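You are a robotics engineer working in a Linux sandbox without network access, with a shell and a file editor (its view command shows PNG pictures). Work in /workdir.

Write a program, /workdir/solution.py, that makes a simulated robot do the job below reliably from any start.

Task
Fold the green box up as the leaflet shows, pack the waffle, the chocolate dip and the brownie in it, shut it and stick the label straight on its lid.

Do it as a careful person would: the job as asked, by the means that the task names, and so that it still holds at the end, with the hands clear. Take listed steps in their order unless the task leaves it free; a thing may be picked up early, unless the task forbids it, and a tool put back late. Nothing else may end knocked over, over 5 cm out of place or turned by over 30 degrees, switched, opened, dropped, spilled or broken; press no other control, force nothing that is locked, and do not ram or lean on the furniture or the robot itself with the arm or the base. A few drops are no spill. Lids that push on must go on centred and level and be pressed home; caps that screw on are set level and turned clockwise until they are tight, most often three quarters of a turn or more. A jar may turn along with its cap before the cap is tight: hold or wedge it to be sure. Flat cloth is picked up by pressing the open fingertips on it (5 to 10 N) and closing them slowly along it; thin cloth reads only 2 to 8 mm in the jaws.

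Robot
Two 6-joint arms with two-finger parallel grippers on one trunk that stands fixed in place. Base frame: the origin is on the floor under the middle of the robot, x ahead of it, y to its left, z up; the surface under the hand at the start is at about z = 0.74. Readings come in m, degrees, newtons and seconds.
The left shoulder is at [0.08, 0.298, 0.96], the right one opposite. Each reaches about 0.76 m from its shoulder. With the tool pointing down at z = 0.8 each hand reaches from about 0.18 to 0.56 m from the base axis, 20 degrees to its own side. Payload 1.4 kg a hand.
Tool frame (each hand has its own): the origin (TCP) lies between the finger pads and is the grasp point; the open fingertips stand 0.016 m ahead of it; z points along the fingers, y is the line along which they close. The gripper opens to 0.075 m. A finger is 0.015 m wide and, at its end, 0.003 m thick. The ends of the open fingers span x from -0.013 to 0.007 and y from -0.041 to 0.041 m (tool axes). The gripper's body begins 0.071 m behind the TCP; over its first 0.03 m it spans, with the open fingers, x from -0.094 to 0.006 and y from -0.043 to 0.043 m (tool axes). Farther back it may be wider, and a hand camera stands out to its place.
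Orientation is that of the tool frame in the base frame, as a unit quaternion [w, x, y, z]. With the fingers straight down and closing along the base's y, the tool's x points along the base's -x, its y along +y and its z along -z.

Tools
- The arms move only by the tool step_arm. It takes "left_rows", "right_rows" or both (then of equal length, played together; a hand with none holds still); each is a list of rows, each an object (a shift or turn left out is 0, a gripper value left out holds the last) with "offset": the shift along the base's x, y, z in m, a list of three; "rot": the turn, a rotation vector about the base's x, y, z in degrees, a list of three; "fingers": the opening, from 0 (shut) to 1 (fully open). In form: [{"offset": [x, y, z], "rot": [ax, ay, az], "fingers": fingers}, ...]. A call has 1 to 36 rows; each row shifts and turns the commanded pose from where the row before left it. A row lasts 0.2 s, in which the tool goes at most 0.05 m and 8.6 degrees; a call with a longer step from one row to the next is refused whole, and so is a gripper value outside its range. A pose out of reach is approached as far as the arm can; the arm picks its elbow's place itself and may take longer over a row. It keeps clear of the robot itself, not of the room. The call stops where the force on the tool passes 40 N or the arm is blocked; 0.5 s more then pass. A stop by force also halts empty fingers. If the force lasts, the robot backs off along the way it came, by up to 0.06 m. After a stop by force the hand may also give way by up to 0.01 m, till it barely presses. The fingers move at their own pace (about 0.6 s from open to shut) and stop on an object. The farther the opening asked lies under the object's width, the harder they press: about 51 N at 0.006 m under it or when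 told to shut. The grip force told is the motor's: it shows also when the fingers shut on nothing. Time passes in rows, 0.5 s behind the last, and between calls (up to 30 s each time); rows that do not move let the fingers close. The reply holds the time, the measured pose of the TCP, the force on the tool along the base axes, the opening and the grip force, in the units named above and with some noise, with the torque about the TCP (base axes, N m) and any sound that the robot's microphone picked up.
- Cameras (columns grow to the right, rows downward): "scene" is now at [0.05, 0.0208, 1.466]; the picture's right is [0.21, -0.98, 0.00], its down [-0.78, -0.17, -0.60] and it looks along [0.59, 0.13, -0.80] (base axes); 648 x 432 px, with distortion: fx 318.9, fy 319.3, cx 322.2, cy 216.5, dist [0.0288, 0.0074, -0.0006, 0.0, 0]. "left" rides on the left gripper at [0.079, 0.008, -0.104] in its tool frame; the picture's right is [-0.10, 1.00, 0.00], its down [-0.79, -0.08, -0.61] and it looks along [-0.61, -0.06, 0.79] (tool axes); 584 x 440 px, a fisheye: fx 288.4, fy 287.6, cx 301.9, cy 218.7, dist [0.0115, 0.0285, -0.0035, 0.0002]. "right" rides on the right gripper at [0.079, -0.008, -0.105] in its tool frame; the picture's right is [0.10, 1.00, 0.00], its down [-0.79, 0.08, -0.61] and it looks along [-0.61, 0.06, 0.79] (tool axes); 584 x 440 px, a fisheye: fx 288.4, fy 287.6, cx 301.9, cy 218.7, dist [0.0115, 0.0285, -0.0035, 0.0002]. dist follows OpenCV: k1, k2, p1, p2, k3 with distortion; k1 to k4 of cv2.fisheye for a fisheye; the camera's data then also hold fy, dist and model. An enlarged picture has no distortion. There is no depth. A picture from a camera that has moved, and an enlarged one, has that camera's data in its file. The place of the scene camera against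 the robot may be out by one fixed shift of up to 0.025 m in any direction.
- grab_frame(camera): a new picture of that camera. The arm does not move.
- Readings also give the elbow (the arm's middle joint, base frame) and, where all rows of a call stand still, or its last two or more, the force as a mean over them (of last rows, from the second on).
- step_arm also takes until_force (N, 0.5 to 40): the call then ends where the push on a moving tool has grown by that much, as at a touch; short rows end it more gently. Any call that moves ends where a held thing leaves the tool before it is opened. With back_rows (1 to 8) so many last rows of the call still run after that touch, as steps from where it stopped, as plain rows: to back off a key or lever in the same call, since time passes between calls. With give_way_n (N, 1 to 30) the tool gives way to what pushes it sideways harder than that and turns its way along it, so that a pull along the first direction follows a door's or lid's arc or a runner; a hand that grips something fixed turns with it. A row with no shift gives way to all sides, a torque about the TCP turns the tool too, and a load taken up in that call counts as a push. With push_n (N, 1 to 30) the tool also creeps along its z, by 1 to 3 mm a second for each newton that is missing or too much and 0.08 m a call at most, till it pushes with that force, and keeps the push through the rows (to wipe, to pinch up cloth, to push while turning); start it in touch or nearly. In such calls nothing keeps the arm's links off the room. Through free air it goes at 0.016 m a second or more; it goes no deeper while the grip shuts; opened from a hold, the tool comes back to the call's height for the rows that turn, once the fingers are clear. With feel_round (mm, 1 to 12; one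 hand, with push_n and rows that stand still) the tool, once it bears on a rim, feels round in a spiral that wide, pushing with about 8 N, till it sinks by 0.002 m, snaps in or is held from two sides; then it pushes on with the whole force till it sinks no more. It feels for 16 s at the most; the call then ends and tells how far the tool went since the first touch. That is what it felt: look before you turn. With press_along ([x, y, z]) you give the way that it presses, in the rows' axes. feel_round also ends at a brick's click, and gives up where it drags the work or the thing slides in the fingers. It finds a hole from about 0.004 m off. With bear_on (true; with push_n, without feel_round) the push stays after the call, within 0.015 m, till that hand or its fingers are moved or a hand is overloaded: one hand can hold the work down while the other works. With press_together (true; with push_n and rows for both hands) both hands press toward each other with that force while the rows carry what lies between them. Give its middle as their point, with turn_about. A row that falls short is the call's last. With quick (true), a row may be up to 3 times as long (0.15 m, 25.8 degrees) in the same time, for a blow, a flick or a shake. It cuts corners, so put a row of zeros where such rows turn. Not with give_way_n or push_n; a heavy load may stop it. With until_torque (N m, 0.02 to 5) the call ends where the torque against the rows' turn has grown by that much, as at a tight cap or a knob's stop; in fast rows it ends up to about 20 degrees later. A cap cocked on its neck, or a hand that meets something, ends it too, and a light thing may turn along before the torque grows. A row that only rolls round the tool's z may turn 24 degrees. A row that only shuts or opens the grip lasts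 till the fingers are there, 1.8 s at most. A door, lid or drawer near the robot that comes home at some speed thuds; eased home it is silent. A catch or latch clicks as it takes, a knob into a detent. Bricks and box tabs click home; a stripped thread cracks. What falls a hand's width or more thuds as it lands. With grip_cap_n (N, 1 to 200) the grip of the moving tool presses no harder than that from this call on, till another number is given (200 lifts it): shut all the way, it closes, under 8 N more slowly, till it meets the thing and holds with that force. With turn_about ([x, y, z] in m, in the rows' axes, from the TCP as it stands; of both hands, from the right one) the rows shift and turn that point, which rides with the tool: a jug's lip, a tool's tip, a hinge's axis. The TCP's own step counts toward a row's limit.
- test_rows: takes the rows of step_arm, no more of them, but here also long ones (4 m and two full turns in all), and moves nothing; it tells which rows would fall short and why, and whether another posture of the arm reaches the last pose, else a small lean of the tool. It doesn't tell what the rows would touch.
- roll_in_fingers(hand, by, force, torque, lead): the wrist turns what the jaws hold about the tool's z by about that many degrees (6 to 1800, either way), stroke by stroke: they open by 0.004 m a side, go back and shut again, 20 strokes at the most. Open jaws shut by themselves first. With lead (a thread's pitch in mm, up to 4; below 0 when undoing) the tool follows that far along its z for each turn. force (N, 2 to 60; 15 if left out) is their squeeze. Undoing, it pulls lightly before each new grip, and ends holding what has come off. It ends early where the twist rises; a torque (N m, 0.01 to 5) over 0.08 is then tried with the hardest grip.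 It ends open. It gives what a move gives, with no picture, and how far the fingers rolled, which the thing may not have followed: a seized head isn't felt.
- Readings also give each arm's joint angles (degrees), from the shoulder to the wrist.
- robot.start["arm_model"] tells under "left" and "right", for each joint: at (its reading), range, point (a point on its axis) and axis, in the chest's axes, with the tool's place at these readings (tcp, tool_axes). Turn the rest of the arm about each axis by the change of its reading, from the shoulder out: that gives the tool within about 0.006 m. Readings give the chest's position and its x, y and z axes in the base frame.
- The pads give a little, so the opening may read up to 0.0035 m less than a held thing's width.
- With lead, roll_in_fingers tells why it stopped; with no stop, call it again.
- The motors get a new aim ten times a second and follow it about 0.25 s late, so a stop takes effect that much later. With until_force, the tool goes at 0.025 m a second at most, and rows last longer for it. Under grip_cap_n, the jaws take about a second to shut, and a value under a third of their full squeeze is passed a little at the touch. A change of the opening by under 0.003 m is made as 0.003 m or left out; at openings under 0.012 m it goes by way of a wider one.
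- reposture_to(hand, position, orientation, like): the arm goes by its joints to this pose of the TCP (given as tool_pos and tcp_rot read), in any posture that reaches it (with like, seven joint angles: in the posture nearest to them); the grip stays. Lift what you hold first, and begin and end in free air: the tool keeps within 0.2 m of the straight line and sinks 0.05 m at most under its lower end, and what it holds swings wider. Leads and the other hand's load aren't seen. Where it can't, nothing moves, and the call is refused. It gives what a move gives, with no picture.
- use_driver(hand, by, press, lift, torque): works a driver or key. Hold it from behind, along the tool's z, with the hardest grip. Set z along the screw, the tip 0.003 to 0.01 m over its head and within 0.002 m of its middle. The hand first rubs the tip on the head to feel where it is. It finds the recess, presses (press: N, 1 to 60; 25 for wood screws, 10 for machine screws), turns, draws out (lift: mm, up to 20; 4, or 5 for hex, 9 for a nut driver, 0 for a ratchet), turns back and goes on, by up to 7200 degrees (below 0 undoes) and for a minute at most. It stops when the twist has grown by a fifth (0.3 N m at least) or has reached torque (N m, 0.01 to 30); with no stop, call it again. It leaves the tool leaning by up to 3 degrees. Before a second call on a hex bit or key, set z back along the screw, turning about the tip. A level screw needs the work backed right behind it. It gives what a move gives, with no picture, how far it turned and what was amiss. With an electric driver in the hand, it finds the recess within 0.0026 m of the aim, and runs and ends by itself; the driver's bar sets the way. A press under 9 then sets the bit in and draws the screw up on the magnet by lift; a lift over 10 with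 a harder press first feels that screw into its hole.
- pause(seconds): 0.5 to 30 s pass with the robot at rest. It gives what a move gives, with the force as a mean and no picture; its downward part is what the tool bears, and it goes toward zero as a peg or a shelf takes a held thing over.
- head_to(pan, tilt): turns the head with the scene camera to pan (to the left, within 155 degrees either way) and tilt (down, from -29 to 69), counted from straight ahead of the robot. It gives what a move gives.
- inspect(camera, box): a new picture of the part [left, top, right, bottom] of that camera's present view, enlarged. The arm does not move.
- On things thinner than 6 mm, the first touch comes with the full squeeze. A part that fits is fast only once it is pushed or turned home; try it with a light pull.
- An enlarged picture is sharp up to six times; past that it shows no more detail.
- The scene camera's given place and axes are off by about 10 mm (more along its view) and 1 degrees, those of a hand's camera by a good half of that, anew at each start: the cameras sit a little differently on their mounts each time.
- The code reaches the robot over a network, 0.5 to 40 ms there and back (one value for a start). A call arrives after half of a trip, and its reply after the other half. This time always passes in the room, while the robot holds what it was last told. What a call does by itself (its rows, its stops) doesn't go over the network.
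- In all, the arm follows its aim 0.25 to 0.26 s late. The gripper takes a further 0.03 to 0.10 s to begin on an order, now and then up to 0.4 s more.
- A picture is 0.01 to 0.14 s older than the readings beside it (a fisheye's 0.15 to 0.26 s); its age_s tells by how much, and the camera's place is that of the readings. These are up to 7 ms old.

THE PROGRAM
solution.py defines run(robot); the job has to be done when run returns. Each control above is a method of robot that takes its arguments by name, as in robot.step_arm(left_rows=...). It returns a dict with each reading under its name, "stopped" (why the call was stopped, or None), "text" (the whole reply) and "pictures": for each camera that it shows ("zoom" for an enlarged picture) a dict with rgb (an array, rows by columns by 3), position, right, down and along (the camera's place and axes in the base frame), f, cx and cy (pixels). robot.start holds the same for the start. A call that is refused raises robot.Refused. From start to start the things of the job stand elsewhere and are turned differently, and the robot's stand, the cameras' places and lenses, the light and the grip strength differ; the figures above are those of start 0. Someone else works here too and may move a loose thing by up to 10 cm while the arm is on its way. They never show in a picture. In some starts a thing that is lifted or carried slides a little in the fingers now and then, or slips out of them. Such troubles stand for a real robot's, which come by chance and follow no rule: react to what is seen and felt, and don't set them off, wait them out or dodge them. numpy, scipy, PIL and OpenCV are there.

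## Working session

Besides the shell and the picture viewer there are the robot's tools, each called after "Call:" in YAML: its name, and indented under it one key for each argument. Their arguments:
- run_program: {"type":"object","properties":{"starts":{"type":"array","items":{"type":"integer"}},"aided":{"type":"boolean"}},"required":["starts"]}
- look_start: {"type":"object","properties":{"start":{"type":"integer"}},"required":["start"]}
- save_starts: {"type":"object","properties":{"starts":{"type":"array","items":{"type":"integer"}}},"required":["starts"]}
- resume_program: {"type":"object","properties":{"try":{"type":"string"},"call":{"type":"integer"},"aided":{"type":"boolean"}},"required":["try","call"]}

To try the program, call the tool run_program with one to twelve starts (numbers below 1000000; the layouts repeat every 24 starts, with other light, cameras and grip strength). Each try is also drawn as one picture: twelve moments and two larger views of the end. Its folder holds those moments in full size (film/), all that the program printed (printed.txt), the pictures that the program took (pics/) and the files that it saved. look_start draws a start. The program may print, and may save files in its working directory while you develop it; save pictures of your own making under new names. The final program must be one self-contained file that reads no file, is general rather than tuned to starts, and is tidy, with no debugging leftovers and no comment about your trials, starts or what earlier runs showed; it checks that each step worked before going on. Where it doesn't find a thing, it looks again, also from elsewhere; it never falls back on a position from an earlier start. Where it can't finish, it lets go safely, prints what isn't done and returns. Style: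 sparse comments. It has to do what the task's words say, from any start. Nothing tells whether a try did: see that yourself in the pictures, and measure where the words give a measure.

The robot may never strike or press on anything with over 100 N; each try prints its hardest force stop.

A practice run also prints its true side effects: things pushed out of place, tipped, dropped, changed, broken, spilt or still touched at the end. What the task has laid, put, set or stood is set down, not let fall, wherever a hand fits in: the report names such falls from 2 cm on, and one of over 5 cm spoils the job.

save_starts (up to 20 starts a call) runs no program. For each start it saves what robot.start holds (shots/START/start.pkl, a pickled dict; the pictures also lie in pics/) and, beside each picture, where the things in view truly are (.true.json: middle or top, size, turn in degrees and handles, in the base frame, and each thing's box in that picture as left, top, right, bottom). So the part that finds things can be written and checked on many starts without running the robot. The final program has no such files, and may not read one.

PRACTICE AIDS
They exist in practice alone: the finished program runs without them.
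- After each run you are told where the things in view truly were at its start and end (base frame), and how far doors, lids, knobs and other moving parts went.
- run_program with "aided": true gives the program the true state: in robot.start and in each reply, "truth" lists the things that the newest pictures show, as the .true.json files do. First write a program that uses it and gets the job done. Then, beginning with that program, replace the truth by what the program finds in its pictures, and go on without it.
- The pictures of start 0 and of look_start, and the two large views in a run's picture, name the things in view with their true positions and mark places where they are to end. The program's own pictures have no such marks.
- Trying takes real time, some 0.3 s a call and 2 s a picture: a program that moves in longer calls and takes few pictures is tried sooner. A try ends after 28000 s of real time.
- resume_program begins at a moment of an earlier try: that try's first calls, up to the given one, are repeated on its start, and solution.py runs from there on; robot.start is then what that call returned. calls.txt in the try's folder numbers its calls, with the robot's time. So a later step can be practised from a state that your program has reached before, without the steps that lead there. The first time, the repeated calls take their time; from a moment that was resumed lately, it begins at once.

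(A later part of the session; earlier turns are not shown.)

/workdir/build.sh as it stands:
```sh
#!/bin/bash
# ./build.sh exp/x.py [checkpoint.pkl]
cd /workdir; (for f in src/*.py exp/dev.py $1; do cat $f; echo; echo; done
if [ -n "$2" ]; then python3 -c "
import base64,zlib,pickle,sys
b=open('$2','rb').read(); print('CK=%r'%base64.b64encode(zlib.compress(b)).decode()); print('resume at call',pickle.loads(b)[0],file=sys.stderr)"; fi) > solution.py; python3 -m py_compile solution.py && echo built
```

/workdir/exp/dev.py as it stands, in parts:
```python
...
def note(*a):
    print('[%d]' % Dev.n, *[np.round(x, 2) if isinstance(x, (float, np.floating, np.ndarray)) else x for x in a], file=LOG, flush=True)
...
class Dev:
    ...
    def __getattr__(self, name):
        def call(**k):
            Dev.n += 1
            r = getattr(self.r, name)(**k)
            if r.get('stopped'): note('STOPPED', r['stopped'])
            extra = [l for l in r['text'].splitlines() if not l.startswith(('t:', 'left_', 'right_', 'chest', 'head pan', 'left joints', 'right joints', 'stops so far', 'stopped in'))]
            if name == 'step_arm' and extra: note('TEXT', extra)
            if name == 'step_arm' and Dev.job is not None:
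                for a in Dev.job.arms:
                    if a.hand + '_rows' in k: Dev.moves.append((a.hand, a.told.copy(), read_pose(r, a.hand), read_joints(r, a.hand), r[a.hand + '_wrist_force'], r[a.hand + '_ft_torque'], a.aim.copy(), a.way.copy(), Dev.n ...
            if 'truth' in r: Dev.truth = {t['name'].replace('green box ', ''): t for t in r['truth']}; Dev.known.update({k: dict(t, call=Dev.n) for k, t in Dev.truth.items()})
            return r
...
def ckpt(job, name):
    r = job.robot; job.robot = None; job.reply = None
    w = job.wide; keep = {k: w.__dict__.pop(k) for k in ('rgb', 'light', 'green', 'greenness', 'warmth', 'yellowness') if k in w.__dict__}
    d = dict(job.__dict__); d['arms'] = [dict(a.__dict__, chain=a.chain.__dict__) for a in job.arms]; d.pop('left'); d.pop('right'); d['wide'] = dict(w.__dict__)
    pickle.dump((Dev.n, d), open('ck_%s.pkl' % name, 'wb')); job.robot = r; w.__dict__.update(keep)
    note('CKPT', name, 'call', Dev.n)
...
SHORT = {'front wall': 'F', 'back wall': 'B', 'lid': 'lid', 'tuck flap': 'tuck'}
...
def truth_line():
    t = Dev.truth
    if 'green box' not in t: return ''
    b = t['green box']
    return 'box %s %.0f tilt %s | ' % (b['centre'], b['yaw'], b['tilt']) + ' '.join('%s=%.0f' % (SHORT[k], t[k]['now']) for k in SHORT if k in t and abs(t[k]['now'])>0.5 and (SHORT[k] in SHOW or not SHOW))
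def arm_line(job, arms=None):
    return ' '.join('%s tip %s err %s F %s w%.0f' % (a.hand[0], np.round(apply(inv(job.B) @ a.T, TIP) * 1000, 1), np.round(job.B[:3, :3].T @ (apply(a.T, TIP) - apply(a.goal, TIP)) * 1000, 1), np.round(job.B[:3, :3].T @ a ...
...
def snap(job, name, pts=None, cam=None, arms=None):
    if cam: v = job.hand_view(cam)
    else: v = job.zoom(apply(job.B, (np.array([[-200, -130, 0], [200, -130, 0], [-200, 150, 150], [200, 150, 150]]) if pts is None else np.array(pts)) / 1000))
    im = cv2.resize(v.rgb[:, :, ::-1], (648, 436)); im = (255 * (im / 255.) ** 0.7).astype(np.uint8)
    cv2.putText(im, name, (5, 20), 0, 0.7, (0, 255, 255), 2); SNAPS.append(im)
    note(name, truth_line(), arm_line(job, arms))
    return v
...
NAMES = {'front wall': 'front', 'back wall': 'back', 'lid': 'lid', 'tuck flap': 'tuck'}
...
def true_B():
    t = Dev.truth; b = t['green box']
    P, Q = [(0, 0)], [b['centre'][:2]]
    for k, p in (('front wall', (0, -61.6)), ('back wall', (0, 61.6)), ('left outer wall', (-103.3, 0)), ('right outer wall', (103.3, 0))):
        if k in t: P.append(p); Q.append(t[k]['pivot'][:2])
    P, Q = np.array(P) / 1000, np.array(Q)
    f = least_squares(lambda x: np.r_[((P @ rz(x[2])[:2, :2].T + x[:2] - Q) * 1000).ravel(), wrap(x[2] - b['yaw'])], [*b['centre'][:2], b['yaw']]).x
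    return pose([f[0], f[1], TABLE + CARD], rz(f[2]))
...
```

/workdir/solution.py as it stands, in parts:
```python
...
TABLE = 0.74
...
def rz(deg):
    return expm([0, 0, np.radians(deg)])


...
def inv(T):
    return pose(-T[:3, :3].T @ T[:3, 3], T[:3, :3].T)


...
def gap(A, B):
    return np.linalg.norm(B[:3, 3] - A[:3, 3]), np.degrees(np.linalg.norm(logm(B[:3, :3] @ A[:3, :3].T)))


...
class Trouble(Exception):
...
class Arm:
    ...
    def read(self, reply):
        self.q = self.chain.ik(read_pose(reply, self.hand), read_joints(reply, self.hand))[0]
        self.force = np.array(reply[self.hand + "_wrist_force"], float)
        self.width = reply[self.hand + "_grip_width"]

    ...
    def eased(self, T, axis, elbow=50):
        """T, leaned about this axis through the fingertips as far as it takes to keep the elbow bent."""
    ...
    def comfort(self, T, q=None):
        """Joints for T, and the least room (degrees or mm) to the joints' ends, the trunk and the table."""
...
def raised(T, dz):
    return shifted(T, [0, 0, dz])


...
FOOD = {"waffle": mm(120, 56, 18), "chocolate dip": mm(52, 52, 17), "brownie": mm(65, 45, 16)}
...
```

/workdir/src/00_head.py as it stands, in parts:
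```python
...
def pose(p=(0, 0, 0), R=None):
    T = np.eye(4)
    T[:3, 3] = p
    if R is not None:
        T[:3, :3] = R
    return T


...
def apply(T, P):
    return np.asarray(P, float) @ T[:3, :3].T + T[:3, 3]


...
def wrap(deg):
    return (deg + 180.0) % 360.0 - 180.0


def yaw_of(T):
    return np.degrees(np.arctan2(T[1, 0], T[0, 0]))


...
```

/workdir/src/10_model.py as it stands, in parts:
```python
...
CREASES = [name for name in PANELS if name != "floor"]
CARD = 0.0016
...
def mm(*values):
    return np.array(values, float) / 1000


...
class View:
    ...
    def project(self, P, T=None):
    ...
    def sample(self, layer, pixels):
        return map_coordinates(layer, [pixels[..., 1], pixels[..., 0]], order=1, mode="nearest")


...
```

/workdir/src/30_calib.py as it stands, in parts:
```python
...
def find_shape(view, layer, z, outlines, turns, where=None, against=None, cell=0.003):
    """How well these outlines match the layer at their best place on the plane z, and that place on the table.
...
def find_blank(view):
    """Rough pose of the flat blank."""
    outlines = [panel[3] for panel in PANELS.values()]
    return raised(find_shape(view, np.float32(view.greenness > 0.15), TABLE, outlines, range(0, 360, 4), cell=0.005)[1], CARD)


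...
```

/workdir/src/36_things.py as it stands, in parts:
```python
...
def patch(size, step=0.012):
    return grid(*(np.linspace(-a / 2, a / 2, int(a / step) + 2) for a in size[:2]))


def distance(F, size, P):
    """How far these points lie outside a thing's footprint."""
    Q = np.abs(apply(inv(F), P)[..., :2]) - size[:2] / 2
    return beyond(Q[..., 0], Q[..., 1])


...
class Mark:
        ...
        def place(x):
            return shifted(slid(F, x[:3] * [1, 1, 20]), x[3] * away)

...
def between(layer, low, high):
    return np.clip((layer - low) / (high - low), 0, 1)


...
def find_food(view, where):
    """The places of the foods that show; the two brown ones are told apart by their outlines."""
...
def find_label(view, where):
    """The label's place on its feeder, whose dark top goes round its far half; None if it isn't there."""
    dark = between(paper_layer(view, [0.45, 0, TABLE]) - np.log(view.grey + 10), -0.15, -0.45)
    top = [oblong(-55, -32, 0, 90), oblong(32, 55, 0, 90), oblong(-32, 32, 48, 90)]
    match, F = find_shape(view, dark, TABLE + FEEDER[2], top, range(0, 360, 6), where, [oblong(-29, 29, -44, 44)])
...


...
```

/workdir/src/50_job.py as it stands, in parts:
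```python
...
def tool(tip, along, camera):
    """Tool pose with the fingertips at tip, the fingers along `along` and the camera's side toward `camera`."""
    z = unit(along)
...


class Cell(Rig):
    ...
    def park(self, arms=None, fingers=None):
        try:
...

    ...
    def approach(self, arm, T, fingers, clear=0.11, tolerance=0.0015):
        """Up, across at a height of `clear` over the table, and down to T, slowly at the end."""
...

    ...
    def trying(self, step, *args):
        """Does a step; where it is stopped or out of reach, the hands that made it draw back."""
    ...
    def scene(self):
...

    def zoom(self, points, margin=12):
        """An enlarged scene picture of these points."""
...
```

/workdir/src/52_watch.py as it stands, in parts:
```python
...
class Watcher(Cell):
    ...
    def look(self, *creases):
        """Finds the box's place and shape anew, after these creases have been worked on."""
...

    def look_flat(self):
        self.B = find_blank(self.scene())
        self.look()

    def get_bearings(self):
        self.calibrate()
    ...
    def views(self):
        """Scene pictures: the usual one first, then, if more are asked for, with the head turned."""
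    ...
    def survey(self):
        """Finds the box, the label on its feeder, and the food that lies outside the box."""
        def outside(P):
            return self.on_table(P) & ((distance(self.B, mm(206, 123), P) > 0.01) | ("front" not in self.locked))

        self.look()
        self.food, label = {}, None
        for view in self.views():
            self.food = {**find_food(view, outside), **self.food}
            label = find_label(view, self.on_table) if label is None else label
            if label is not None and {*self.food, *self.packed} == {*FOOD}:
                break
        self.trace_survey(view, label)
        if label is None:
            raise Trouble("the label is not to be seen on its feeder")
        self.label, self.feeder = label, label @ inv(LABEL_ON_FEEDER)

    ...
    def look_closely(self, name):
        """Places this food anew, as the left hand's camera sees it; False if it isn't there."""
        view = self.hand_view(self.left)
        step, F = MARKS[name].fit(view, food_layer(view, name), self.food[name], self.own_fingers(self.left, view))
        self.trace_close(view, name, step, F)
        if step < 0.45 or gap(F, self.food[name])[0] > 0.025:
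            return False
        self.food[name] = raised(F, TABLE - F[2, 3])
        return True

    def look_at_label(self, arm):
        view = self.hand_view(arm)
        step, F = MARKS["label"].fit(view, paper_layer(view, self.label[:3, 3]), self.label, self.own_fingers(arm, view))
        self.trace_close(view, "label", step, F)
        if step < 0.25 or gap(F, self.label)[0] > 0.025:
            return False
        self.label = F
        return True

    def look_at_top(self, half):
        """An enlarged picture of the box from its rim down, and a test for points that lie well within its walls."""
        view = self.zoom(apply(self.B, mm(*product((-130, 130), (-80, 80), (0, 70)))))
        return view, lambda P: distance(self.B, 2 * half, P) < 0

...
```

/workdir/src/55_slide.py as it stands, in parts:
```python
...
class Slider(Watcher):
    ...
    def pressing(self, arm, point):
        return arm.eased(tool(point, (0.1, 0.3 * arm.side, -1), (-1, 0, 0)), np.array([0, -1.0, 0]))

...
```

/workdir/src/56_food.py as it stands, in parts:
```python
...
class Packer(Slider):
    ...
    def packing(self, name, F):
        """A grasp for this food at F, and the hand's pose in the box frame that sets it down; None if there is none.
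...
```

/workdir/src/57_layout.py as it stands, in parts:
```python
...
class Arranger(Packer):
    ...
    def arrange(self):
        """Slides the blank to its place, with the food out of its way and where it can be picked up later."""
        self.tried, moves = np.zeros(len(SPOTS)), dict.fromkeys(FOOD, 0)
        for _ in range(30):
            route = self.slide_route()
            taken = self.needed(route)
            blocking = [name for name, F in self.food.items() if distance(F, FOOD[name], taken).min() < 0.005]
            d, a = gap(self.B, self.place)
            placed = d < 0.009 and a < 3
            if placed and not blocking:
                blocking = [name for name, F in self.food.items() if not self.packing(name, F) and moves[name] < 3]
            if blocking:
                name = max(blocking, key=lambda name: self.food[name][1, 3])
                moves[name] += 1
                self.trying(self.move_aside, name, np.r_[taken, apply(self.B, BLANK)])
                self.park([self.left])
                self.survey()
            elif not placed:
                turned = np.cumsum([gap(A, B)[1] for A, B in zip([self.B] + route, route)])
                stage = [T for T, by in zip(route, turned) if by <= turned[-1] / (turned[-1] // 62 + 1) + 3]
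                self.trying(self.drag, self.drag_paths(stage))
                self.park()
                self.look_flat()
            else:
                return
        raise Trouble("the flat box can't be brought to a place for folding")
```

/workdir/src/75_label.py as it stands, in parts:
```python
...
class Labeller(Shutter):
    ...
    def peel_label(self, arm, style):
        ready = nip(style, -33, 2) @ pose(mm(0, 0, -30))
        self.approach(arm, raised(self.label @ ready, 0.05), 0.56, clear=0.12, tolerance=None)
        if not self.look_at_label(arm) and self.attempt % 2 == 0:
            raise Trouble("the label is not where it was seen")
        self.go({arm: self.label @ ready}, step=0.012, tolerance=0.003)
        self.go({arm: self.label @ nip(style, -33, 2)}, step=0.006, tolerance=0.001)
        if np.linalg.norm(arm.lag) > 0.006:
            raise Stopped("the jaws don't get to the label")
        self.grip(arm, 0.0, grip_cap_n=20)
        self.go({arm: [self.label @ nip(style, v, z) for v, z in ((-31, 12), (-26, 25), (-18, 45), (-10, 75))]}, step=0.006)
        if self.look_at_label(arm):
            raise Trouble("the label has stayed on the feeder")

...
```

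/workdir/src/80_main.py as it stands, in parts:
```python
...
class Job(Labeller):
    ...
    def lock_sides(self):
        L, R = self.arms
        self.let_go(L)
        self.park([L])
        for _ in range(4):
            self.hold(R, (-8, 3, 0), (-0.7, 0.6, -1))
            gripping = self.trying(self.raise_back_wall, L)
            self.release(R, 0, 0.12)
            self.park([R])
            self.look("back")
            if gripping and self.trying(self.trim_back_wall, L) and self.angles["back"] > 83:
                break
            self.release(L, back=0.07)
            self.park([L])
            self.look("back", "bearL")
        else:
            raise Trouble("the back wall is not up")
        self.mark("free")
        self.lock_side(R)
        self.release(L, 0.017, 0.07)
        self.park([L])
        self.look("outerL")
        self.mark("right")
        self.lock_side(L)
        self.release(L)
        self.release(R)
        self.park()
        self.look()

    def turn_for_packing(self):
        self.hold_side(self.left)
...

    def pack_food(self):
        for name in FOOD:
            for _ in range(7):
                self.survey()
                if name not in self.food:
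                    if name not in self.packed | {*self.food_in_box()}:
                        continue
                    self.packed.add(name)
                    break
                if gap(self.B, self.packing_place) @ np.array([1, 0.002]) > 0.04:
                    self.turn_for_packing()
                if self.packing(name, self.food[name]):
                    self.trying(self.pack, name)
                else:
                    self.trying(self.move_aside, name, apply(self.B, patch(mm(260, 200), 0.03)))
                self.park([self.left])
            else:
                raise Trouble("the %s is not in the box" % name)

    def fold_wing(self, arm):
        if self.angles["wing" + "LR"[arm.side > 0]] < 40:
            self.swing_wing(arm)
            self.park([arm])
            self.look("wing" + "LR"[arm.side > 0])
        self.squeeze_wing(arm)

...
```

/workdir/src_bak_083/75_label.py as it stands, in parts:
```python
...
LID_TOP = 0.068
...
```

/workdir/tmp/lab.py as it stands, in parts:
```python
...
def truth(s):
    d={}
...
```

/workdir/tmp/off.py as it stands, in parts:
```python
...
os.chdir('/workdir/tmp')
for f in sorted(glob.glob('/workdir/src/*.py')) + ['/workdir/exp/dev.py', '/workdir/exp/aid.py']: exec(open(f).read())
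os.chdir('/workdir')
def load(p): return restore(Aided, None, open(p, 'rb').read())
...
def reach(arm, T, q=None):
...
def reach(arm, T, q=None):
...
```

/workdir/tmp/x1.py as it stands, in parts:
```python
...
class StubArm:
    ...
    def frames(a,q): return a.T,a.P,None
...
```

```bash
cd /workdir && cat > tmp/ed.py <<'E'
def sub(f,a,b,n=1):
    f='/workdir/src/'+f if '/' not in f else f
    s=open(f).read(); assert s.count(a)>=1,(f,a); assert n==0 or s.count(a)==1,('many',f,a); open(f,'w').write(s.replace(a,b))
def between_(f,a,b,new):
    f='/workdir/src/'+f if '/' not in f else f
    s=open(f).read(); i=s.index(a); k=s.index(b,i+len(a)) if b else len(s); open(f,'w').write(s[:i]+new+s[k:])
E
python3 - <<'E'
exec(open('/workdir/tmp/ed.py').read())
between_('52_watch.py','    def look_at_top',None,'''    def look_at_top(self):
        return self.zoom(apply(self.B, mm(*product((-130, 130), (-80, 80), (0, 70)))))

    def filled(self):
        """The area of the open box's floor that shows covered."""
        view = self.look_at_top()
        pixels = view.project(apply(self.B, patch(mm(176, 76), 0.002) + mm(0, 12, 17)))
        area = 0.176 * 0.076 * np.mean(view.sample(view.greenness, pixels) < 0.08)
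        self.trace_top(view, area * 1e4)
        return area

    def label_on_lid(self):
        view, mark = self.look_at_top(), MARKS["label"]
        layer = between(view.greenness, 0.2, 0.08)
        match, F = find_shape(view, layer, self.B[2, 3] + LID_TOP, mark.patches, yaw_of(self.B) + np.arange(-90, 90, 5),
                              lambda P: distance(self.B, mm(150, 80), P) < 0)
        if match > 0.45:
            self.label = mark.fit(view, layer, raised(F, CARD + LID_TOP))[1]
        self.trace_top(view, match)
        return match > 0.45
''')
sub('52_watch.py','''        if step < 0.45 or gap(F, self.food[name])[0] > 0.025:
            return False
''','''        if step < 0.35 or gap(F, self.food[name])[0] > 0.025:
            del self.food[name]
            return False
''')
sub('52_watch.py','step < 0.25 or','step < 0.33 or')
sub('52_watch.py','''        self.food, label = {}, None
        for view in self.views():
            self.food = {**find_food(view, outside), **self.food}
            label = find_label(view, self.on_table) if label is None else label
            if label is not None and {*self.food, *self.packed} == {*FOOD}:
                break
''','''        food, label = {}, None
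        for view in self.views():
            food = {**find_food(view, outside), **food}
            label = find_label(view, self.on_table) if label is None else label
            if label is not None and {*food, *self.packed} == {*FOOD}:
                break
        self.food = {name: F for name, F in self.food.items() if name not in self.packed} | food
        self.packed -= {*food}
''')
sub('52_watch.py','''        """Finds the box, the label on its feeder, and the food that lies outside the box."""''','''        """Finds the box, the label on its feeder, and the food outside the box; hidden food keeps its last place."""''')
between_('80_main.py','    def pack_food','    def fold_wing(','''    def pack_food(self):
        for name in FOOD:
            filled = self.filled()
            for _ in range(8):
                self.survey()
                if name not in self.food:
                    break
                if gap(self.B, self.packing_place) @ np.array([1, 0.002]) > 0.04:
                    self.turn_for_packing()
                if self.packing(name, self.food[name]):
                    self.trying(self.pack, name)
                else:
                    self.trying(self.move_aside, name, apply(self.B, patch(mm(260, 200), 0.03)))
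                self.park([self.left])
            else:
                raise Trouble("the %s is not in the box" % name)
            self.packed.add(name)
            if self.filled() < filled + 0.0003:
                print("The %s is no longer outside the box, but doesn't show in it." % name)

''')
sub('57_layout.py','''        for _ in range(30):
            route''','''        for _ in range(30):
            if len(self.food) < len(FOOD):
                self.survey()
                continue
            route''')
sub('57_layout.py','''        raise Trouble("the flat box can't be brought to a place for folding")''','''        raise Trouble("the flat box can't be brought to a place for folding" if len(self.food) == len(FOOD) else "some food was not found")''')
sub('57_layout.py','''                self.park()
                self.look_flat()
''','''                self.park()
                self.look_flat()
                self.survey()
''')
sub('52_watch.py','''    def look_flat(self):
        self.B = find_blank(self.scene())
        self.look()

''','')
sub('57_layout.py','''                self.look_flat()
''','''                self.B = find_blank(self.scene())
''')
sub('75_label.py','''        self.approach(arm, raised(self.label @ ready, 0.05), 0.56, clear=0.12, tolerance=None)
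''','''        up = np.clip(0.09 - (ready @ arm.mount)[2, 3], 0.01, 0.11)
        self.approach(arm, raised(self.label @ ready, up), 0.56, clear=0.12, tolerance=None)
''')
E
cat > exp/eye.py <<'E'
STEPS='get_bearings survey choose_place arrange fold_left fold_right lock_sides turn_for_packing pack_food fold_wings shut_lid stick_label'.split()
TALL=[[-200,-160,0],[200,-160,0],[-190,130,260],[190,130,260]]
def things_line():
    return ' '.join('%s%s,%.0f,t%s'%(k[0],np.round(np.array(t['centre'])*1000).astype(int).tolist(),t['yaw'],t['tilt']) for k,t in Dev.truth.items() if k in ('waffle','brownie','chocolate dip','label'))
def record(j,view,tag,**more):
    Dev.k=getattr(Dev,'k',0)+1
    d=dict(tag=tag,rgb=cv2.imencode('.png',view.rgb)[1],view={k:getattr(view,k) for k in ('T','f','c','model','dist','size')},B=j.B,angles=dict(j.angles),truth=Dev.truth,known=dict(Dev.known),call=Dev.n,toff=getattr(j,'toff',np.eye(4)),arms=[(a.T,a.width,a.chain.frames(a.q)[1]) for a in j.arms],before=(j.B,dict(j.angles)),locked=set(j.locked),**more)
    pickle.dump(d,open('v%03d_%03d.pkl'%(Dev.n,Dev.k),'wb'))
def mmxy(F): return np.round(F[:2,3]*1000).astype(int).tolist()
class Aided(Job):
    def trace(j,tag='',arm=None):
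        note(tag,things_line() if tag.split(' ')[0] in 'gripped set touch pulled over laid off pinned'.split() or tag=='pushed' else truth_line(),arm_line(j,[arm]) if arm else '')
    def trace_route(j,arm,n,spare,rooms):
        if n or spare<0: note('route',arm.hand,'via',n,'spare %.0f'%(spare*1000),'least %.0f'%(rooms.min()*1000))
    def mark(j,name): ckpt(j,name)
    def trace_sight(j,view,groups,B,A,there,missing):
        err=''
        if 'green box' in Dev.truth:
            if not hasattr(j,'toff'): j.toff=j.B@inv(true_B()); note('toff',j.toff[:3,3]*1000,'%.1f'%wrap(yaw_of(j.B)-yaw_of(true_B())))
            Bt=j.toff@true_B(); e=np.r_[(B[:2,3]-Bt[:2,3])*1000,wrap(yaw_of(B)-yaw_of(Bt))]
            if np.abs(e).max()>2.2: err='ERR%s'%np.round(e).astype(int).tolist()
        T={n:Dev.truth[k]['now'] for k,n in NAMES.items() if k in Dev.truth}; S={n:SHORT[k] for k,n in NAMES.items()}
        shown=['%s=%.0f'%(S[n],A[n])+('/%.0f'%T[n] if n in T and (abs(T[n]-A[n])>3 or n in ' '.join(groups)) else '')+'!'*(n in T and abs(T[n]-A[n])>9) for n in CREASES if n not in j.locked and (abs(A[n])>2 or abs(T.get(n,0))>9)]
        note('look',','.join(groups),mmxy(B),'%.0f'%yaw_of(B),err,*shown,'ROCKED'*bool(A.get('rocked')),'%.0f/%.0f'%(there,missing),'' if there>40+1.5*missing else 'BAD')
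        record(j,view,'look',groups=groups,after=(B,A))
    def off(j,k,F):
        if k not in Dev.truth or not hasattr(j,'toff'): return ''
        t=Dev.truth[k]; G=j.toff@pose(t['centre'],rz(t['yaw']))
        return 'e%.0f/%.0f'%(1000*np.linalg.norm(G[:2,3]-F[:2,3]),wrap(2*(yaw_of(G)-yaw_of(F)))/2*(k[0]!='c'))
    def trace_survey(j,view,label):
        note('survey',*['%s%s,%.0f %s'%(k[0],mmxy(F),yaw_of(F),j.off(k,F)) for k,F in {**j.food,**({} if label is None else {'label':label})}.items()],'packed',*[n[0] for n in j.packed])
        record(j,view,'survey')
    def trace_close(j,view,name,step,F):
        G=j.label if name=='label' else j.food[name]
        note('close',name,'%.2f'%step,np.round((F[:3,3]-G[:3,3])*1000),'%.1f'%wrap(yaw_of(F)-yaw_of(G))); record(j,view,'close '+name,guess=G)
    def trace_top(j,view,x):
        note('top %.2f'%x,things_line()); record(j,view,'top')
def experiment(j):
    j.attempt=0
    try:
        for name in STEPS[STEPS.index(globals().get('FROM','get_bearings')):STEPS.index(globals().get('TO','stick_label'))+1]:
            note('==',name); getattr(j,name)(); ckpt(j,name)
        note('DONE')
    except Trouble as e: note('TROUBLE',e,traceback.format_exc().splitlines()[-7::2][:3])
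    if j.B is not None: snap(j,'end',TALL,arms=[]); note('things',things_line())
E
./build.sh exp/eye.py; cat tmp/lg.sh
```

```text
built
#!/bin/bash
# lg.sh RUN from-pattern [width]
sed -n "/$2/,\$p" /workdir/runs/$1*/log.txt | grep -v CKPT | sed 's/box \[[^]]*\] -\?[0-9]* tilt/t/' | cut -c1-${3:-230}
```

Call:
run_program:
  starts: [40,62]
  aided: true

```text
start 40: the program ran to its end; ended at 221 s after 160 calls; force stops 0; side effects: waffle box is still touched; picture: runs/082_start40/film.png
truly, at the start (base frame, m): green box middle [0.481, 0.034, 0.741], turned -150.0 degrees; waffle middle [0.568, 0.347, 0.749], turned -28.0 degrees; green box inside top [0.483, 0.03, 0.743], turned -150.0 degrees; chocolate dip middle [0.375, 0.432, 0.748], turned 8.0 degrees; brownie middle [0.316, 0.316, 0.748], turned 173.0 degrees; label middle [0.313, -0.264, 0.815], turned -103.0 degrees; green box right inner wall middle [0.299, -0.073, 0.741], turned to 0.0 degrees (shut 90.0, open 0.0); green box right wall top middle [0.33, -0.055, 0.741], turned to 0.0 degrees (shut 90.0, open 0.0); green box right outer wall middle [0.363, -0.036, 0.741], turned to 0.0 degrees (shut 90.0, open 0.0); green box right front ear middle [0.324, 0.05, 0.741], turned to -0.0 degrees (shut 90.0, open 0.0); green box right back ear middle [0.419, -0.112, 0.741], turned to 0.0 degrees (shut 90.0, open 0.0); green box front wall middle [0.433, 0.116, 0.741], turned to 0.0 degrees (shut 90.0, open 0.0); label feeder middle [0.35, -0.273, 0.777], turned -103.0 degrees; green box right lid wing middle [0.476, -0.19, 0.741], turned to 0.0 degrees (shut 90.0, open 0.0); green box left front ear middle [0.543, 0.18, 0.741], turned to -0.0 degrees (shut 90.0,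 open 0.0); green box back wall middle [0.53, -0.049, 0.741], turned to -0.0 degrees (shut 90.0, open 0.0)
truly, at the end (base frame, m): green box middle [0.42, 0.074, 0.741], turned -91.0 degrees; waffle middle [0.559, 0.364, 0.749], turned -32.0 degrees; green box inside top [0.424, 0.074, 0.743], turned -91.0 degrees; chocolate dip middle [0.375, 0.432, 0.748], turned 8.0 degrees; brownie middle [0.316, 0.316, 0.748], turned 173.0 degrees; label middle [0.313, -0.264, 0.815], turned -103.0 degrees; green box back wall middle [0.516, 0.072, 0.741], turned to 0.0 degrees (shut 90.0, open 0.0); green box right outer wall middle [0.417, -0.063, 0.742], turned to 0.0 degrees (shut 90.0, open 0.0); green box right back ear middle [0.511, -0.056, 0.742], turned to 0.0 degrees (shut 90.0, open 0.0); green box front wall middle [0.325, 0.076, 0.742], turned to 0.0 degrees (shut 90.0, open 0.0); green box right wall top middle [0.416, -0.101, 0.742], turned to -0.3 degrees (shut 90.0, open 0.0); green box right front ear middle [0.323, -0.051, 0.742], turned to 0.0 degrees (shut 90.0, open 0.0); green box left back ear middle [0.516, 0.17, 0.769], turned to 93.3 degrees (shut 90.0, open 0.0); green box lid middle [0.609, 0.069, 0.741], turned to 0.0 degrees (shut 90.0, open 0.0); green box right inner wall middle [0.415, -0.138, 0.742], turned to 0.3 degrees (shut 90.0, open 0.0); green box left outer wall middle [0.423, 0.212, 0.742], turned to 0.0 degrees (shut 90.0, open 0.0)
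truly, parts that move: green box right inner wall turns from 90 (shut) to 0 (open) degrees: 0 at the start, 0 to 0.4 on the way, 0.3 at the end; green box right wall top turns from 90 (shut) to 0 (open) degrees: 0 at the start, -0.4 to 0.4 on the way, -0.3 at the end; green box right outer wall turns from 90 (shut) to 0 (open) degrees: 0 at the start, -0.2 to 0 on the way, 0 at the end; green box right front ear turns from 90 (shut) to 0 (open) degrees: -0 at the start, -0 to -0 on the way, 0 at the end; green box right back ear turns from 90 (shut) to 0 (open) degrees: 0 at the start, 0 to 0 on the way, 0 at the end; green box front wall turns from 90 (shut) to 0 (open) degrees: 0 at the start, -0.2 to 0 on the way, 0 at the end; green box right lid wing turns from 90 (shut) to 0 (open) degrees: 0 at the start, 0 to 0 on the way, 0 at the end; green box left front ear turns from 90 (shut) to 0 (open) degrees: -0 at the start, -0 to -0 on the way, 0 at the end

start 62: the program ran to its end; ended at 216 s after 149 calls; force stops 0; side effects: waffle box is still touched; picture: runs/082_start62/film.png
truly, at the start (base frame, m): green box middle [0.504, -0.05, 0.741], turned 31.0 degrees; waffle middle [0.531, 0.29, 0.749], turned 174.0 degrees; green box inside top [0.502, -0.047, 0.743], turned 31.0 degrees; chocolate dip middle [0.48, 0.394, 0.748], turned -39.0 degrees; brownie middle [0.372, 0.419, 0.748], turned 159.0 degrees; label middle [0.413, -0.37, 0.815], turned -90.0 degrees; label feeder middle [0.451, -0.37, 0.777], turned -90.0 degrees; green box left front ear middle [0.443, -0.197, 0.741], turned to -0.0 degrees (shut 90.0, open 0.0); green box left inner wall middle [0.323, -0.159, 0.741], turned to 0.0 degrees (shut 90.0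, open 0.0); green box left wall top middle [0.354, -0.14, 0.741], turned to 0.0 degrees (shut 90.0, open 0.0); green box left outer wall middle [0.386, -0.121, 0.741], turned to 0.0 degrees (shut 90.0, open 0.0); green box tuck flap middle [0.36, 0.19, 0.741], turned to -0.0 degrees (shut 90.0, open 0.0); green box front wall middle [0.553, -0.132, 0.741], turned to 0.0 degrees (shut 90.0, open 0.0)
truly, at the end (base frame, m): green box middle [0.414, 0.054, 0.741], turned -87.0 degrees; waffle middle [0.465, 0.472, 0.749], turned 172.0 degrees; green box inside top [0.418, 0.054, 0.743], turned -87.0 degrees; chocolate dip middle [0.48, 0.394, 0.748], turned -39.0 degrees; brownie middle [0.372, 0.419, 0.748], turned 159.0 degrees; green box back wall middle [0.51, 0.059, 0.741], turned to -0.0 degrees (shut 90.0, open 0.0); green box right outer wall middle [0.422, -0.084, 0.742], turned to 0.0 degrees (shut 90.0, open 0.0); green box right back ear middle [0.515, -0.068, 0.742], turned to 0.0 degrees (shut 90.0, open 0.0); green box front wall middle [0.319, 0.048, 0.742], turned to 0.0 degrees (shut 90.0, open 0.0); green box right wall top middle [0.424, -0.121, 0.742], turned to 0.3 degrees (shut 90.0, open 0.0); green box right front ear middle [0.327, -0.079, 0.742], turned to 0.0 degrees (shut 90.0, open 0.0); green box left back ear middle [0.503, 0.156, 0.769], turned to 95.6 degrees (shut 90.0, open 0.0); green box lid middle [0.603, 0.064, 0.742], turned to 0.0 degrees (shut 90.0, open 0.0); green box right inner wall middle [0.426, -0.158, 0.742], turned to 0.0 degrees (shut 90.0, open 0.0); green box left outer wall middle [0.406, 0.191, 0.742], turned to 0.0 degrees (shut 90.0, open 0.0); green box right lid wing middle [0.61, -0.053, 0.742], turned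 to 0.0 degrees (shut 90.0, open 0.0)
truly, parts that move: green box left front ear turns from 90 (shut) to 0 (open) degrees: -0 at the start, -0 to 0.1 on the way, 0.1 at the end; green box left inner wall turns from 90 (shut) to 0 (open) degrees: 0 at the start, 0 to 0.3 on the way, 0.3 at the end; green box left wall top turns from 90 (shut) to 0 (open) degrees: 0 at the start, -0.3 to 0.1 on the way, -0.2 at the end; green box left outer wall turns from 90 (shut) to 0 (open) degrees: 0 at the start, 0 to 0 on the way, 0 at the end; green box tuck flap turns from 90 (shut) to 0 (open) degrees: -0 at the start, -0 to -0 on the way, 0 at the end; green box front wall turns from 90 (shut) to 0 (open) degrees: 0 at the start, -0.1 to 0 on the way, 0 at the end; green box left back ear turns from 90 (shut) to 0 (open) degrees: 0 at the start, 0 to 172 on the way, 95.6 at the end; green box back wall turns from 90 (shut) to 0 (open) degrees: -0 at the start, -0 to -0 on the way, -0 at the end
```

```bash
cd /workdir; cut -c1-200 runs/082_start40/log.txt | grep -v "dragged\|CKPT" | tail -50; echo; tail -8 runs/082_start62/log.txt | cut -c1-200
```

```text
[88] TEXT ["left hand out of reach, approached as far as the arm can: row 1 (row 1: the arm would meet the robot's body; short by 0.011 m and 7.0 degrees)"]
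[89] TEXT ["left hand out of reach, approached as far as the arm can: row 1 (row 1: the arm would meet the robot's body; short by 0.012 m and 7.0 degrees)"]
[90] TEXT ["left hand out of reach, approached as far as the arm can: row 1 (row 1: the arm would meet the robot's body; short by 0.011 m and 7.0 degrees)"]
[91] TEXT ["left hand out of reach, approached as far as the arm can: row 1 (row 1: the arm would meet the robot's body; short by 0.011 m and 7.0 degrees)"]
[95] look  [544, 54] -136   1545/33 
[96] survey w[559, 360],147 e6/1 c[377, 430],1 e4/0 b[320, 316],-6 e4/-0 l[320, -262],-104 e3/1 packed
[102] TEXT ["left hand out of reach, approached as far as the arm can: row 6 (row 6: the arm would meet the robot's body; short by 0.005 m and 0.0 degrees)"]
[103] TEXT ["left hand out of reach, approached as far as the arm can: row 1 (row 1: the arm would meet the robot's body; short by 0.005 m and 0.0 degrees)"]
[104] TEXT ["left hand out of reach, approached as far as the arm can: row 1 (row 1: the arm would meet the robot's body; short by 0.015 m and 0.0 degrees)"]
[105] TEXT ["left hand out of reach, approached as far as the arm can: row 1 (row 1: the arm would meet the robot's body; short by 0.023 m and 1.0 degrees)"]
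[106] TEXT ["left hand out of reach, approached as far as the arm can: row 1 (row 1: the arm would meet the robot's body; short by 0.023 m and 1.0 degrees)"]
[107] TEXT ["left hand out of reach, approached as far as the arm can: row 1 (row 1: the arm would meet the robot's body; short by 0.029 m and 0.0 degrees)"]
[108] TEXT ["left hand out of reach, approached as far as the arm can: row 1 (row 1: the arm would meet the robot's body; short by 0.029 m and 0.0 degrees)"]
[109] TEXT ["left hand out of reach, approached as far as the arm can: row 1 (row 1: the arm would meet the robot's body; short by 0.031 m and 1.0 degrees)"]
[110] TEXT ["left hand out of reach, approached as far as the arm can: row 1 (row 1: the arm would meet the robot's body; short by 0.031 m and 1.0 degrees)"]
[111] TEXT ["left hand out of reach, approached as far as the arm can: row 1 (row 1: the arm would meet the robot's body; short by 0.031 m and 1.0 degrees)"]
[112] TEXT ["left hand out of reach, approached as far as the arm can: row 1 (row 1: the arm would meet the robot's body; short by 0.031 m and 1.0 degrees)"]
[116] look  [497, 34] -121   1646/31 
[117] survey w[559, 360],147 e6/1 c[377, 430],1 e4/0 b[320, 315],-6 e4/-0 l[320, -262],-104 e3/1 packed
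[130] look  [438, 68] -98   1947/31 
[131] survey w[559, 360],147 e6/1 c[377, 430],1 e4/0 b[320, 315],-6 e4/-1 l[320, -262],-104 e3/1 packed
[141] look  [423, 75] -91   2070/39 
[142] survey w[559, 360],147 e6/1 c[377, 430],1 e4/0 b[320, 316],-6 e4/-0 l[320, -262],-104 e3/1 packed
[142] == fold_left
[147] look  [423, 76] -91   1680/47 
[157] flat box [0.42, 0.074, 0.741] -91 tilt 0 | beL=172 l tip [-24.8  84.    5.4] err [-3.9  0.  -2.8] F [-2. -4.  8.] w75
[160] Traceback (most recent call last):
  File "solution.py", line 2619, in run
    experiment(job)
    ~~~~~~~~~~^^^^^
  File "solution.py", line 2697, in experiment
    note('==',name); getattr(j,name)(); ckpt(j,name)
                     ~~~~~~~~~~~~~~~^^
  File "solution.py", line 2384, in fold_left
    self.until(self.crease_back_ear, L, "bearL", 83)
    ~~~~~~~~~~^^^^^^^^^^^^^^^^^^^^^^^^^^^^^^^^^^^^^^
  File "solution.py", line 2378, in until
    self.look(crease)
    ~~~~~~~~~^^^^^^^^
  File "solution.py", line 1346, in look
    if self.sight(groups):
       ~~~~~~~~~~^^^^^^^^
  File "solution.py", line 1337, in sight
    self.trace_sight(view, groups, B, angles, there, missing)
    ~~~~~~~~~~~~~~~~^^^^^^^^^^^^^^^^^^^^^^^^^^^^^^^^^^^^^^^^^
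  File "solution.py", line 2678, in trace_sight
    shown=['%s=%.0f'%(S[n],A[n])+('/%.0f'%T[n] if n in T and (abs(T[n]-A[n])>3 or n in ' '.join(groups)) else '')+'!'*(n in T and abs(T[n]-A[n])>9) for n in CREASES if n not in j.locked and (abs(A[n])
                                                                                                                  ~~~^^~~~~~~~~~~~~~~~~~~~~~~~~~~~~
TypeError: can't multiply sequence by non-int of type 'numpy.bool'


    self.trace_sight(view, groups, B, angles, there, missing)
    ~~~~~~~~~~~~~~~~^^^^^^^^^^^^^^^^^^^^^^^^^^^^^^^^^^^^^^^^^
  File "solution.py", line 2678, in trace_sight
    shown=['%s=%.0f'%(S[n],A[n])+('/%.0f'%T[n] if n in T and (abs(T[n]-A[n])>3 or n in ' '.join(groups)) else '')+'!'*(n in T and abs(T[n]-A[n])>9) for n in CREASES if n not in j.locked and (abs(A[n])
                                                                                                                  ~~~^^~~~~~~~~~~~~~~~~~~~~~~~~~~~~
TypeError: can't multiply sequence by non-int of type 'numpy.bool'

[149] CKPT end call 149
```

```bash
cd /workdir && python3 - <<'E'
exec(open('/workdir/tmp/ed.py').read())
sub('/workdir/exp/eye.py',"+'!'*(n in T and abs(T[n]-A[n])>9)","+'!'*int(n in T and abs(T[n]-A[n])>9)")
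sub('/workdir/exp/dev.py',"if name == 'step_arm' and extra: note('TEXT', extra)","""if name == 'step_arm' and extra: note('TEXT', *[re.sub(r' hand out of reach.*?\\(row (\\d+): (the arm would )?', r' r\\1 ', e).replace(' degrees)', '').replace('short by ', '') for e in extra])""")
E
head -34 runs/082_start40/log.txt | sed 's/hand out of reach.*(row//' | cut -c1-170; grep -v "dragged\|CKPT\|TEXT" runs/082_start62/log.txt | head -30 | cut -c1-200
```

```text
[0] == get_bearings
[41] sights [9, 9]
[43] toff [ 3.5 -4.5  0. ] 0.7
[43] look  [482, 34] -149 ERR[-2, -1, 0]  1545/38 
[43] table 0.26 0.64
[43] CKPT get_bearings call 43
[43] == survey
[44] look  [484, 35] -149   1531/42 
[45] survey w[570, 346],148 e4/4 c[377, 430],1 e4/0 b[320, 315],-6 e4/-1 l[320, -262],-104 e3/1 packed
[45] CKPT survey call 45
[45] == choose_place
[45] places [422.  75.] [473.  30.] [438.  20.]
[45] CKPT choose_place call 45
[45] == arrange
[47] close waffle 0.72 [-2.  6. -5.] 4.3
[55] gripped waffle w[567, 346, 749],-28,t0 c[375, 432, 748],8,t0 b[316, 316, 748],173,t0 l[313, -264, 815],-103,t0 l tip [-231.9 -229.5    1.8] err [ 2.8 -0.8 -0.5] F [-
[66] set down w[559, 364, 749],-32,t0 c[375, 432, 748],8,t0 b[316, 316, 748],173,t0 l[313, -264, 815],-103,t0 l tip [-234.1 -248.6    2.6] err [ 0.7  0.8 -0.5] F [ 5. -3.
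[70] look  [484, 35] -149   1531/45 
[71] survey w[559, 360],147 e6/1 c[377, 430],1 e4/0 b[320, 316],-6 e4/-0 l[320, -262],-104 e3/1 packed
[75] dragged [14.  6.] box [0.466, 0.051, 0.742] -144 tilt 0 |  
[76] dragged [26. 13.] box [0.467, 0.055, 0.742] -145 tilt 0 |  
[77] dragged [12. 17.] box [0.497, 0.048, 0.742] -141 tilt 0 |  
[78] TEXT ["left  3: the arm would meet the robot's body; short by 0.008 m and 0.0 degrees)"]
[79] TEXT ["left  1: the arm would meet the robot's body; short by 0.016 m and 1.0 degrees)"]
[80] TEXT ["left  1: the arm would meet the robot's body; short by 0.024 m and 1.0 degrees)"]
[81] TEXT ["left  1: the arm would meet the robot's body; short by 0.033 m and 1.0 degrees)"]
[82] TEXT ["left  1: the arm would meet the robot's body; short by 0.034 m and 2.0 degrees)"]
[82] dragged [54.  8.] box [0.535, 0.045, 0.742] -135 tilt 0 |  
[83] TEXT ["left  1: the arm would meet the robot's body; short by 0.032 m and 3.0 degrees)"]
[84] TEXT ["left  1: the arm would meet the robot's body; short by 0.016 m and 5.0 degrees)"]
[85] TEXT ["left  1: the arm would meet the robot's body; short by 0.012 m and 7.0 degrees)"]
[85] dragged [40. 15.] box [0.535, 0.045, 0.742] -135 tilt 0 |  
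[86] TEXT ["left  1: the arm would meet the robot's body; short by 0.011 m and 7.0 degrees)"]
[87] TEXT ["left  1: the arm would meet the robot's body; short by 0.011 m and 7.0 degrees)"]
[0] == get_bearings
[41] sights [9, 9]
[43] toff [4.5 1.7 0. ] -1.5
[43] look  [506, -62] 30   2084/27 
[43] table 0.26 0.63
[43] == survey
[44] look  [507, -61] 30   2087/23 
[45] survey w[544, 277],170 e2/2 c[494, 382],1 e1/-0 b[388, 409],156 e2/2 l[410, -377],-92 e3/1 packed
[45] == choose_place
[45] places [422.  50.] [473.  30.] [438.  20.]
[45] == arrange
[47] close waffle 0.76 [-3.  3.  2.] 1.7
[60] gripped waffle w[531, 290, 749],173,t0 c[480, 394, 748],-39,t0 b[372, 419, 748],159,t0 l[413, -370, 815],-90,t0 l tip [198.5 280.4   5. ] err [-0.4  1.   0.3] F [ 4. -2.  1.] w46
[73] set down w[465, 475, 749],172,t0 c[480, 394, 748],-39,t0 b[372, 419, 748],159,t0 l[413, -370, 815],-90,t0 l tip [242.3 473.6   3.2] err [ 2.4 -0.8  0.1] F [-2.  0.  9.] w46
[77] look  [507, -61] 30   2082/28 
[78] survey w[482, 459],168 e2/3 c[494, 382],1 e1/-0 b[388, 410],157 e1/1 l[410, -377],-92 e3/1 packed
[91] look  [471, -43] -19   1568/81 
[92] survey w[482, 459],168 e3/3 c[494, 382],0 e1/-0 b[388, 410],157 e1/1 l[410, -377],-92 e3/1 packed
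[104] look  [423, -5] -43   1519/88 
[105] survey w[482, 459],168 e2/3 c[494, 382],1 e1/-0 b[388, 410],156 e1/1 l[410, -377],-92 e3/1 packed
[118] look  [417, 37] -83   2023/39 
[119] survey w[482, 459],168 e3/3 c[494, 382],1 e1/-0 b[388, 410],157 e1/1 l[410, -377],-92 e3/1 packed
[130] look  [421, 46] -88   2112/35 
[131] survey w[482, 459],168 e3/3 c[494, 382],1 e1/-0 b[388, 410],157 e1/1 l[410, -377],-92 e3/1 packed
[131] == fold_left
[136] look  [420, 47] -88   1678/74 
[146] flat box [0.414, 0.054, 0.741] -87 tilt 0 | beL=172 l tip [-18.8  86.8  13.4] err [2.1 2.8 5.2] F [ 1. -1. 10.] w74
[149] Traceback (most recent call last):
  File "solution.py", line 2619, in run
    experiment(job)
```

```bash
cd /workdir && cat tmp/mv.py | head -20; python3 tmp/mv.py 082_start40 72 83 | cut -c1-200
```

```text
exec(open('/workdir/tmp/off.py').read())
run,a,b=sys.argv[1],int(sys.argv[2]),int(sys.argv[3]); d=glob.glob('runs/%s*'%run)[0]
j=load(d+'/ck_end.pkl'); M=pickle.load(open(d+'/moves.pkl','rb'))
vs=sorted(glob.glob(d+'/v*.pkl')); v=[f for f in vs if int(os.path.basename(f)[1:4])<=a]; B=pickle.load(open(v[-1],'rb'))['B'] if v else j.B
for m in M:
    if len(m)>8 and a<=m[8]<=b:
        arm=j.left if m[0]=='left' else j.right; arm.way=m[7]; arm.strain=m[10]
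        q=arm.chain.ik(m[2],m[3])[0]; T=inv(B)@arm.true_pose(q); G=inv(B)@m[9]
        tips=[apply(T,TIP+[0,s*m[11]/2,0])*1000 for s in (-1,1)]
        print(m[8],m[0][0],'tips',*np.round(tips,1)[:1+(m[11]>0.01)],'lag',np.round((apply(G,TIP)-apply(T,TIP))*1000,1),'F',np.round(B[:3,:3].T@m[4]),'q',np.round(np.degrees(q)).astype(int),m[12])
72 l tips [ -80.7 -123.1   20.4] lag [-7.3  6.1  4.6] F [ 1. -0.  1.] q [ 9 53 75 46 75 10] 
72 r tips [187.5  46.6  20.3] lag [-12.5  -0.6   4.7] F [0. 1. 0.] q [ 25  33 113  27  78  27] 
73 l tips [ -87.6 -117.1    0.6] lag [-0.4  0.1 -0.6] F [0. 0. 1.] q [ 9 55 76 41 75 10] 
73 r tips [177.6  47.3   0.4] lag [-2.6 -1.3 -0.4] F [1. 2. 3.] q [ 25  36 114  21  78  28] 
74 l tips [ -88.3 -118.7   -2.8] lag [0.3 1.7 2.8] F [ 1. -0. 13.] q [ 9 55 76 41 76 10] 
74 r tips [176.3  48.2   0.2] lag [-1.3 -2.2 -0.2] F [ 1. -0. 16.] q [ 25  36 114  21  79  27] 
75 l tips [ -66.1 -168.4   -4.1] lag [10.5 -8.7  4.1] F [-5.  8.  9.] q [ 5 44 98 28 76  7] 
75 r tips [175.8  41.4   0.8] lag [-1.5 -5.6 -0.8] F [ 3.  6. 15.] q [ 26  36 114  21  78  28] 
76 l tips [ -39.3 -213.3   -3.5] lag [34.1 -8.8  3.5] F [-7.  4.  6.] q [  3  34 118  15  77   4] 
76 r tips [173.5  35.6  -0.2] lag [-11.7   3.7   0.2] F [ 6.  3. 15.] q [ 27  38 110  25  78  28] 
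77 l tips [  35.4 -219.7   -2.1] lag [36.8  0.2  2.1] F [-9. -1.  8.] q [ 12  24 135   7  82  13] 
77 r tips [143.5  75.6  -0.3] lag [-19.6  15.8   0.3] F [ 6. -6. 14.] q [20 46 96 34 74 22] 
78 l tips [  48.9 -214.7   -2.2] lag [81.1 24.3  2.2] F [-12.  -5.  12.] q [ 16  23 136   6  86  17] 
78 r tips [118.3 103.9  -0.6] lag [-44.3  32.7   0.6] F [ 7. -6. 15.] q [17 52 84 41 74 19] 
79 l tips [  48.9 -214.8   -2.2] lag [81.1 24.4  2.2] F [-10.  -4.  11.] q [ 16  23 136   6  86  17] 
79 r tips [112.5 109.1  -0.5] lag [-38.5  27.5   0.5] F [ 8. -5. 14.] q [17 54 80 44 74 18] 
80 l tips [  48.8 -214.6   -2.2] lag [81.2 24.2  2.2] F [-11.  -3.  11.] q [ 16  23 136   6  86  17] 
80 r tips [107.2 113.7  -0.5] lag [-33.3  22.9   0.5] F [ 8. -5. 15.] q [17 55 78 45 74 18] 
81 l tips [  48.8 -214.6   -2.2] lag [81.2 24.2  2.2] F [-10.  -4.  12.] q [ 16  23 136   6  86  17] 
81 r tips [ 99.  120.2  -0.4] lag [-25.1  16.4   0.4] F [ 8. -6. 15.] q [16 57 74 48 74 17] 
82 l tips [  48.8 -214.7   -2.1] lag [81.2 24.3  2.1] F [-10.  -4.  11.] q [ 16  23 136   6  86  17] 
82 r tips [ 98.7 120.2  -0.5] lag [-24.8  16.4   0.5] F [ 9. -5. 15.] q [16 58 73 48 74 17] 
83 l tips [  49.7 -212.8   -1.8] lag [80.3 22.4  1.8] F [-10.  -4.  11.] q [ 16  23 136   6  86  17] 
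83 r tips [ 97.1 119.6  -0.4] lag [-36.5   6.7   0.4] F [11. -1. 16.] q [16 60 69 52 74 18] 
```

```bash
cd /workdir && cat > tmp/y1.py <<'E'
exec(open('/workdir/tmp/off.py').read())
j=load('runs/082_start40/ck_end.pkl'); a=j.left
for lean in (0.1,-0.1,-0.3,-0.45):
    print('lean',lean)
    for x in (0.27,0.29,0.31,0.33,0.36):
        print(' ',x,[int(a.comfort(tool([x,y,TABLE],(lean,0.3*a.side,-1),(-1,0,0)))[1]) for y in (-0.05,0.05,0.15,0.2,0.3,0.4)])
E
OMP_NUM_THREADS=1 python3 tmp/y1.py
```

```text
lean 0.1
  0.27 [-17, -16, -14, -14, -14, -13]
  0.29 [2, 3, 5, 5, 5, 6]
  0.31 [22, 23, 17, 14, 17, 26]
  0.33 [42, 33, 22, 20, 22, 32]
  0.36 [52, 40, 30, 28, 30, 40]
lean -0.1
  0.27 [4, 6, 7, 7, 8, 9]
  0.29 [24, 26, 24, 22, 24, 29]
  0.31 [44, 40, 29, 27, 29, 39]
  0.33 [51, 45, 35, 33, 35, 42]
  0.36 [46, 52, 44, 41, 43, 38]
lean -0.3
  0.27 [28, 30, 31, 29, 30, 34]
  0.29 [39, 39, 37, 34, 36, 34]
  0.31 [39, 39, 39, 39, 39, 32]
  0.33 [35, 39, 39, 39, 36, 29]
  0.36 [28, 36, 37, 36, 31, 23]
lean -0.45
  0.27 [25, 25, 25, 25, 25, 25]
  0.29 [25, 25, 25, 25, 25, 25]
  0.31 [25, 25, 25, 25, 25, 23]
  0.33 [23, 25, 25, 25, 25, 19]
  0.36 [7, 23, 25, 25, 21, 13]
```

```bash
cd /workdir && python3 - <<'E'
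exec(open('/workdir/tmp/ed.py').read())
sub('55_slide.py',"        return arm.eased(tool(point, (0.1, 0.3 * arm.side, -1), (-1, 0, 0)), np.array([0, -1.0, 0]))",
"        ahead = np.interp(point[0], [0.31, 0.42], [-0.25, 0.1])\n        return arm.eased(tool(point, (ahead, 0.3 * arm.side, -1), (-1, 0, 0)), np.array([0, -1.0, 0]))")
E
./build.sh exp/eye.py; cat > tmp/sm.sh <<'E'
#!/bin/bash
# sm.sh RUN : outcome, stops and vision errors per start
for d in /workdir/runs/$1*; do echo "## $(basename $d): $(grep -c . $d/log.txt) lines, $(tail -3 $d/log.txt | grep -o '^\[[0-9]*\]' | tail -1) $(grep -a 'DONE\|TROUBLE\|Error' $d/log.txt | tail -1 | cut -c1-110)"; grep -a "STOPPED\|trying\|BAD\|=[-0-9/]*!" $d/log.txt | sed 's/stopped in row/row/' | cut -c1-${2:-150} | head -${3:-8}; done
E
chmod +x tmp/sm.sh
```

```text
built
```

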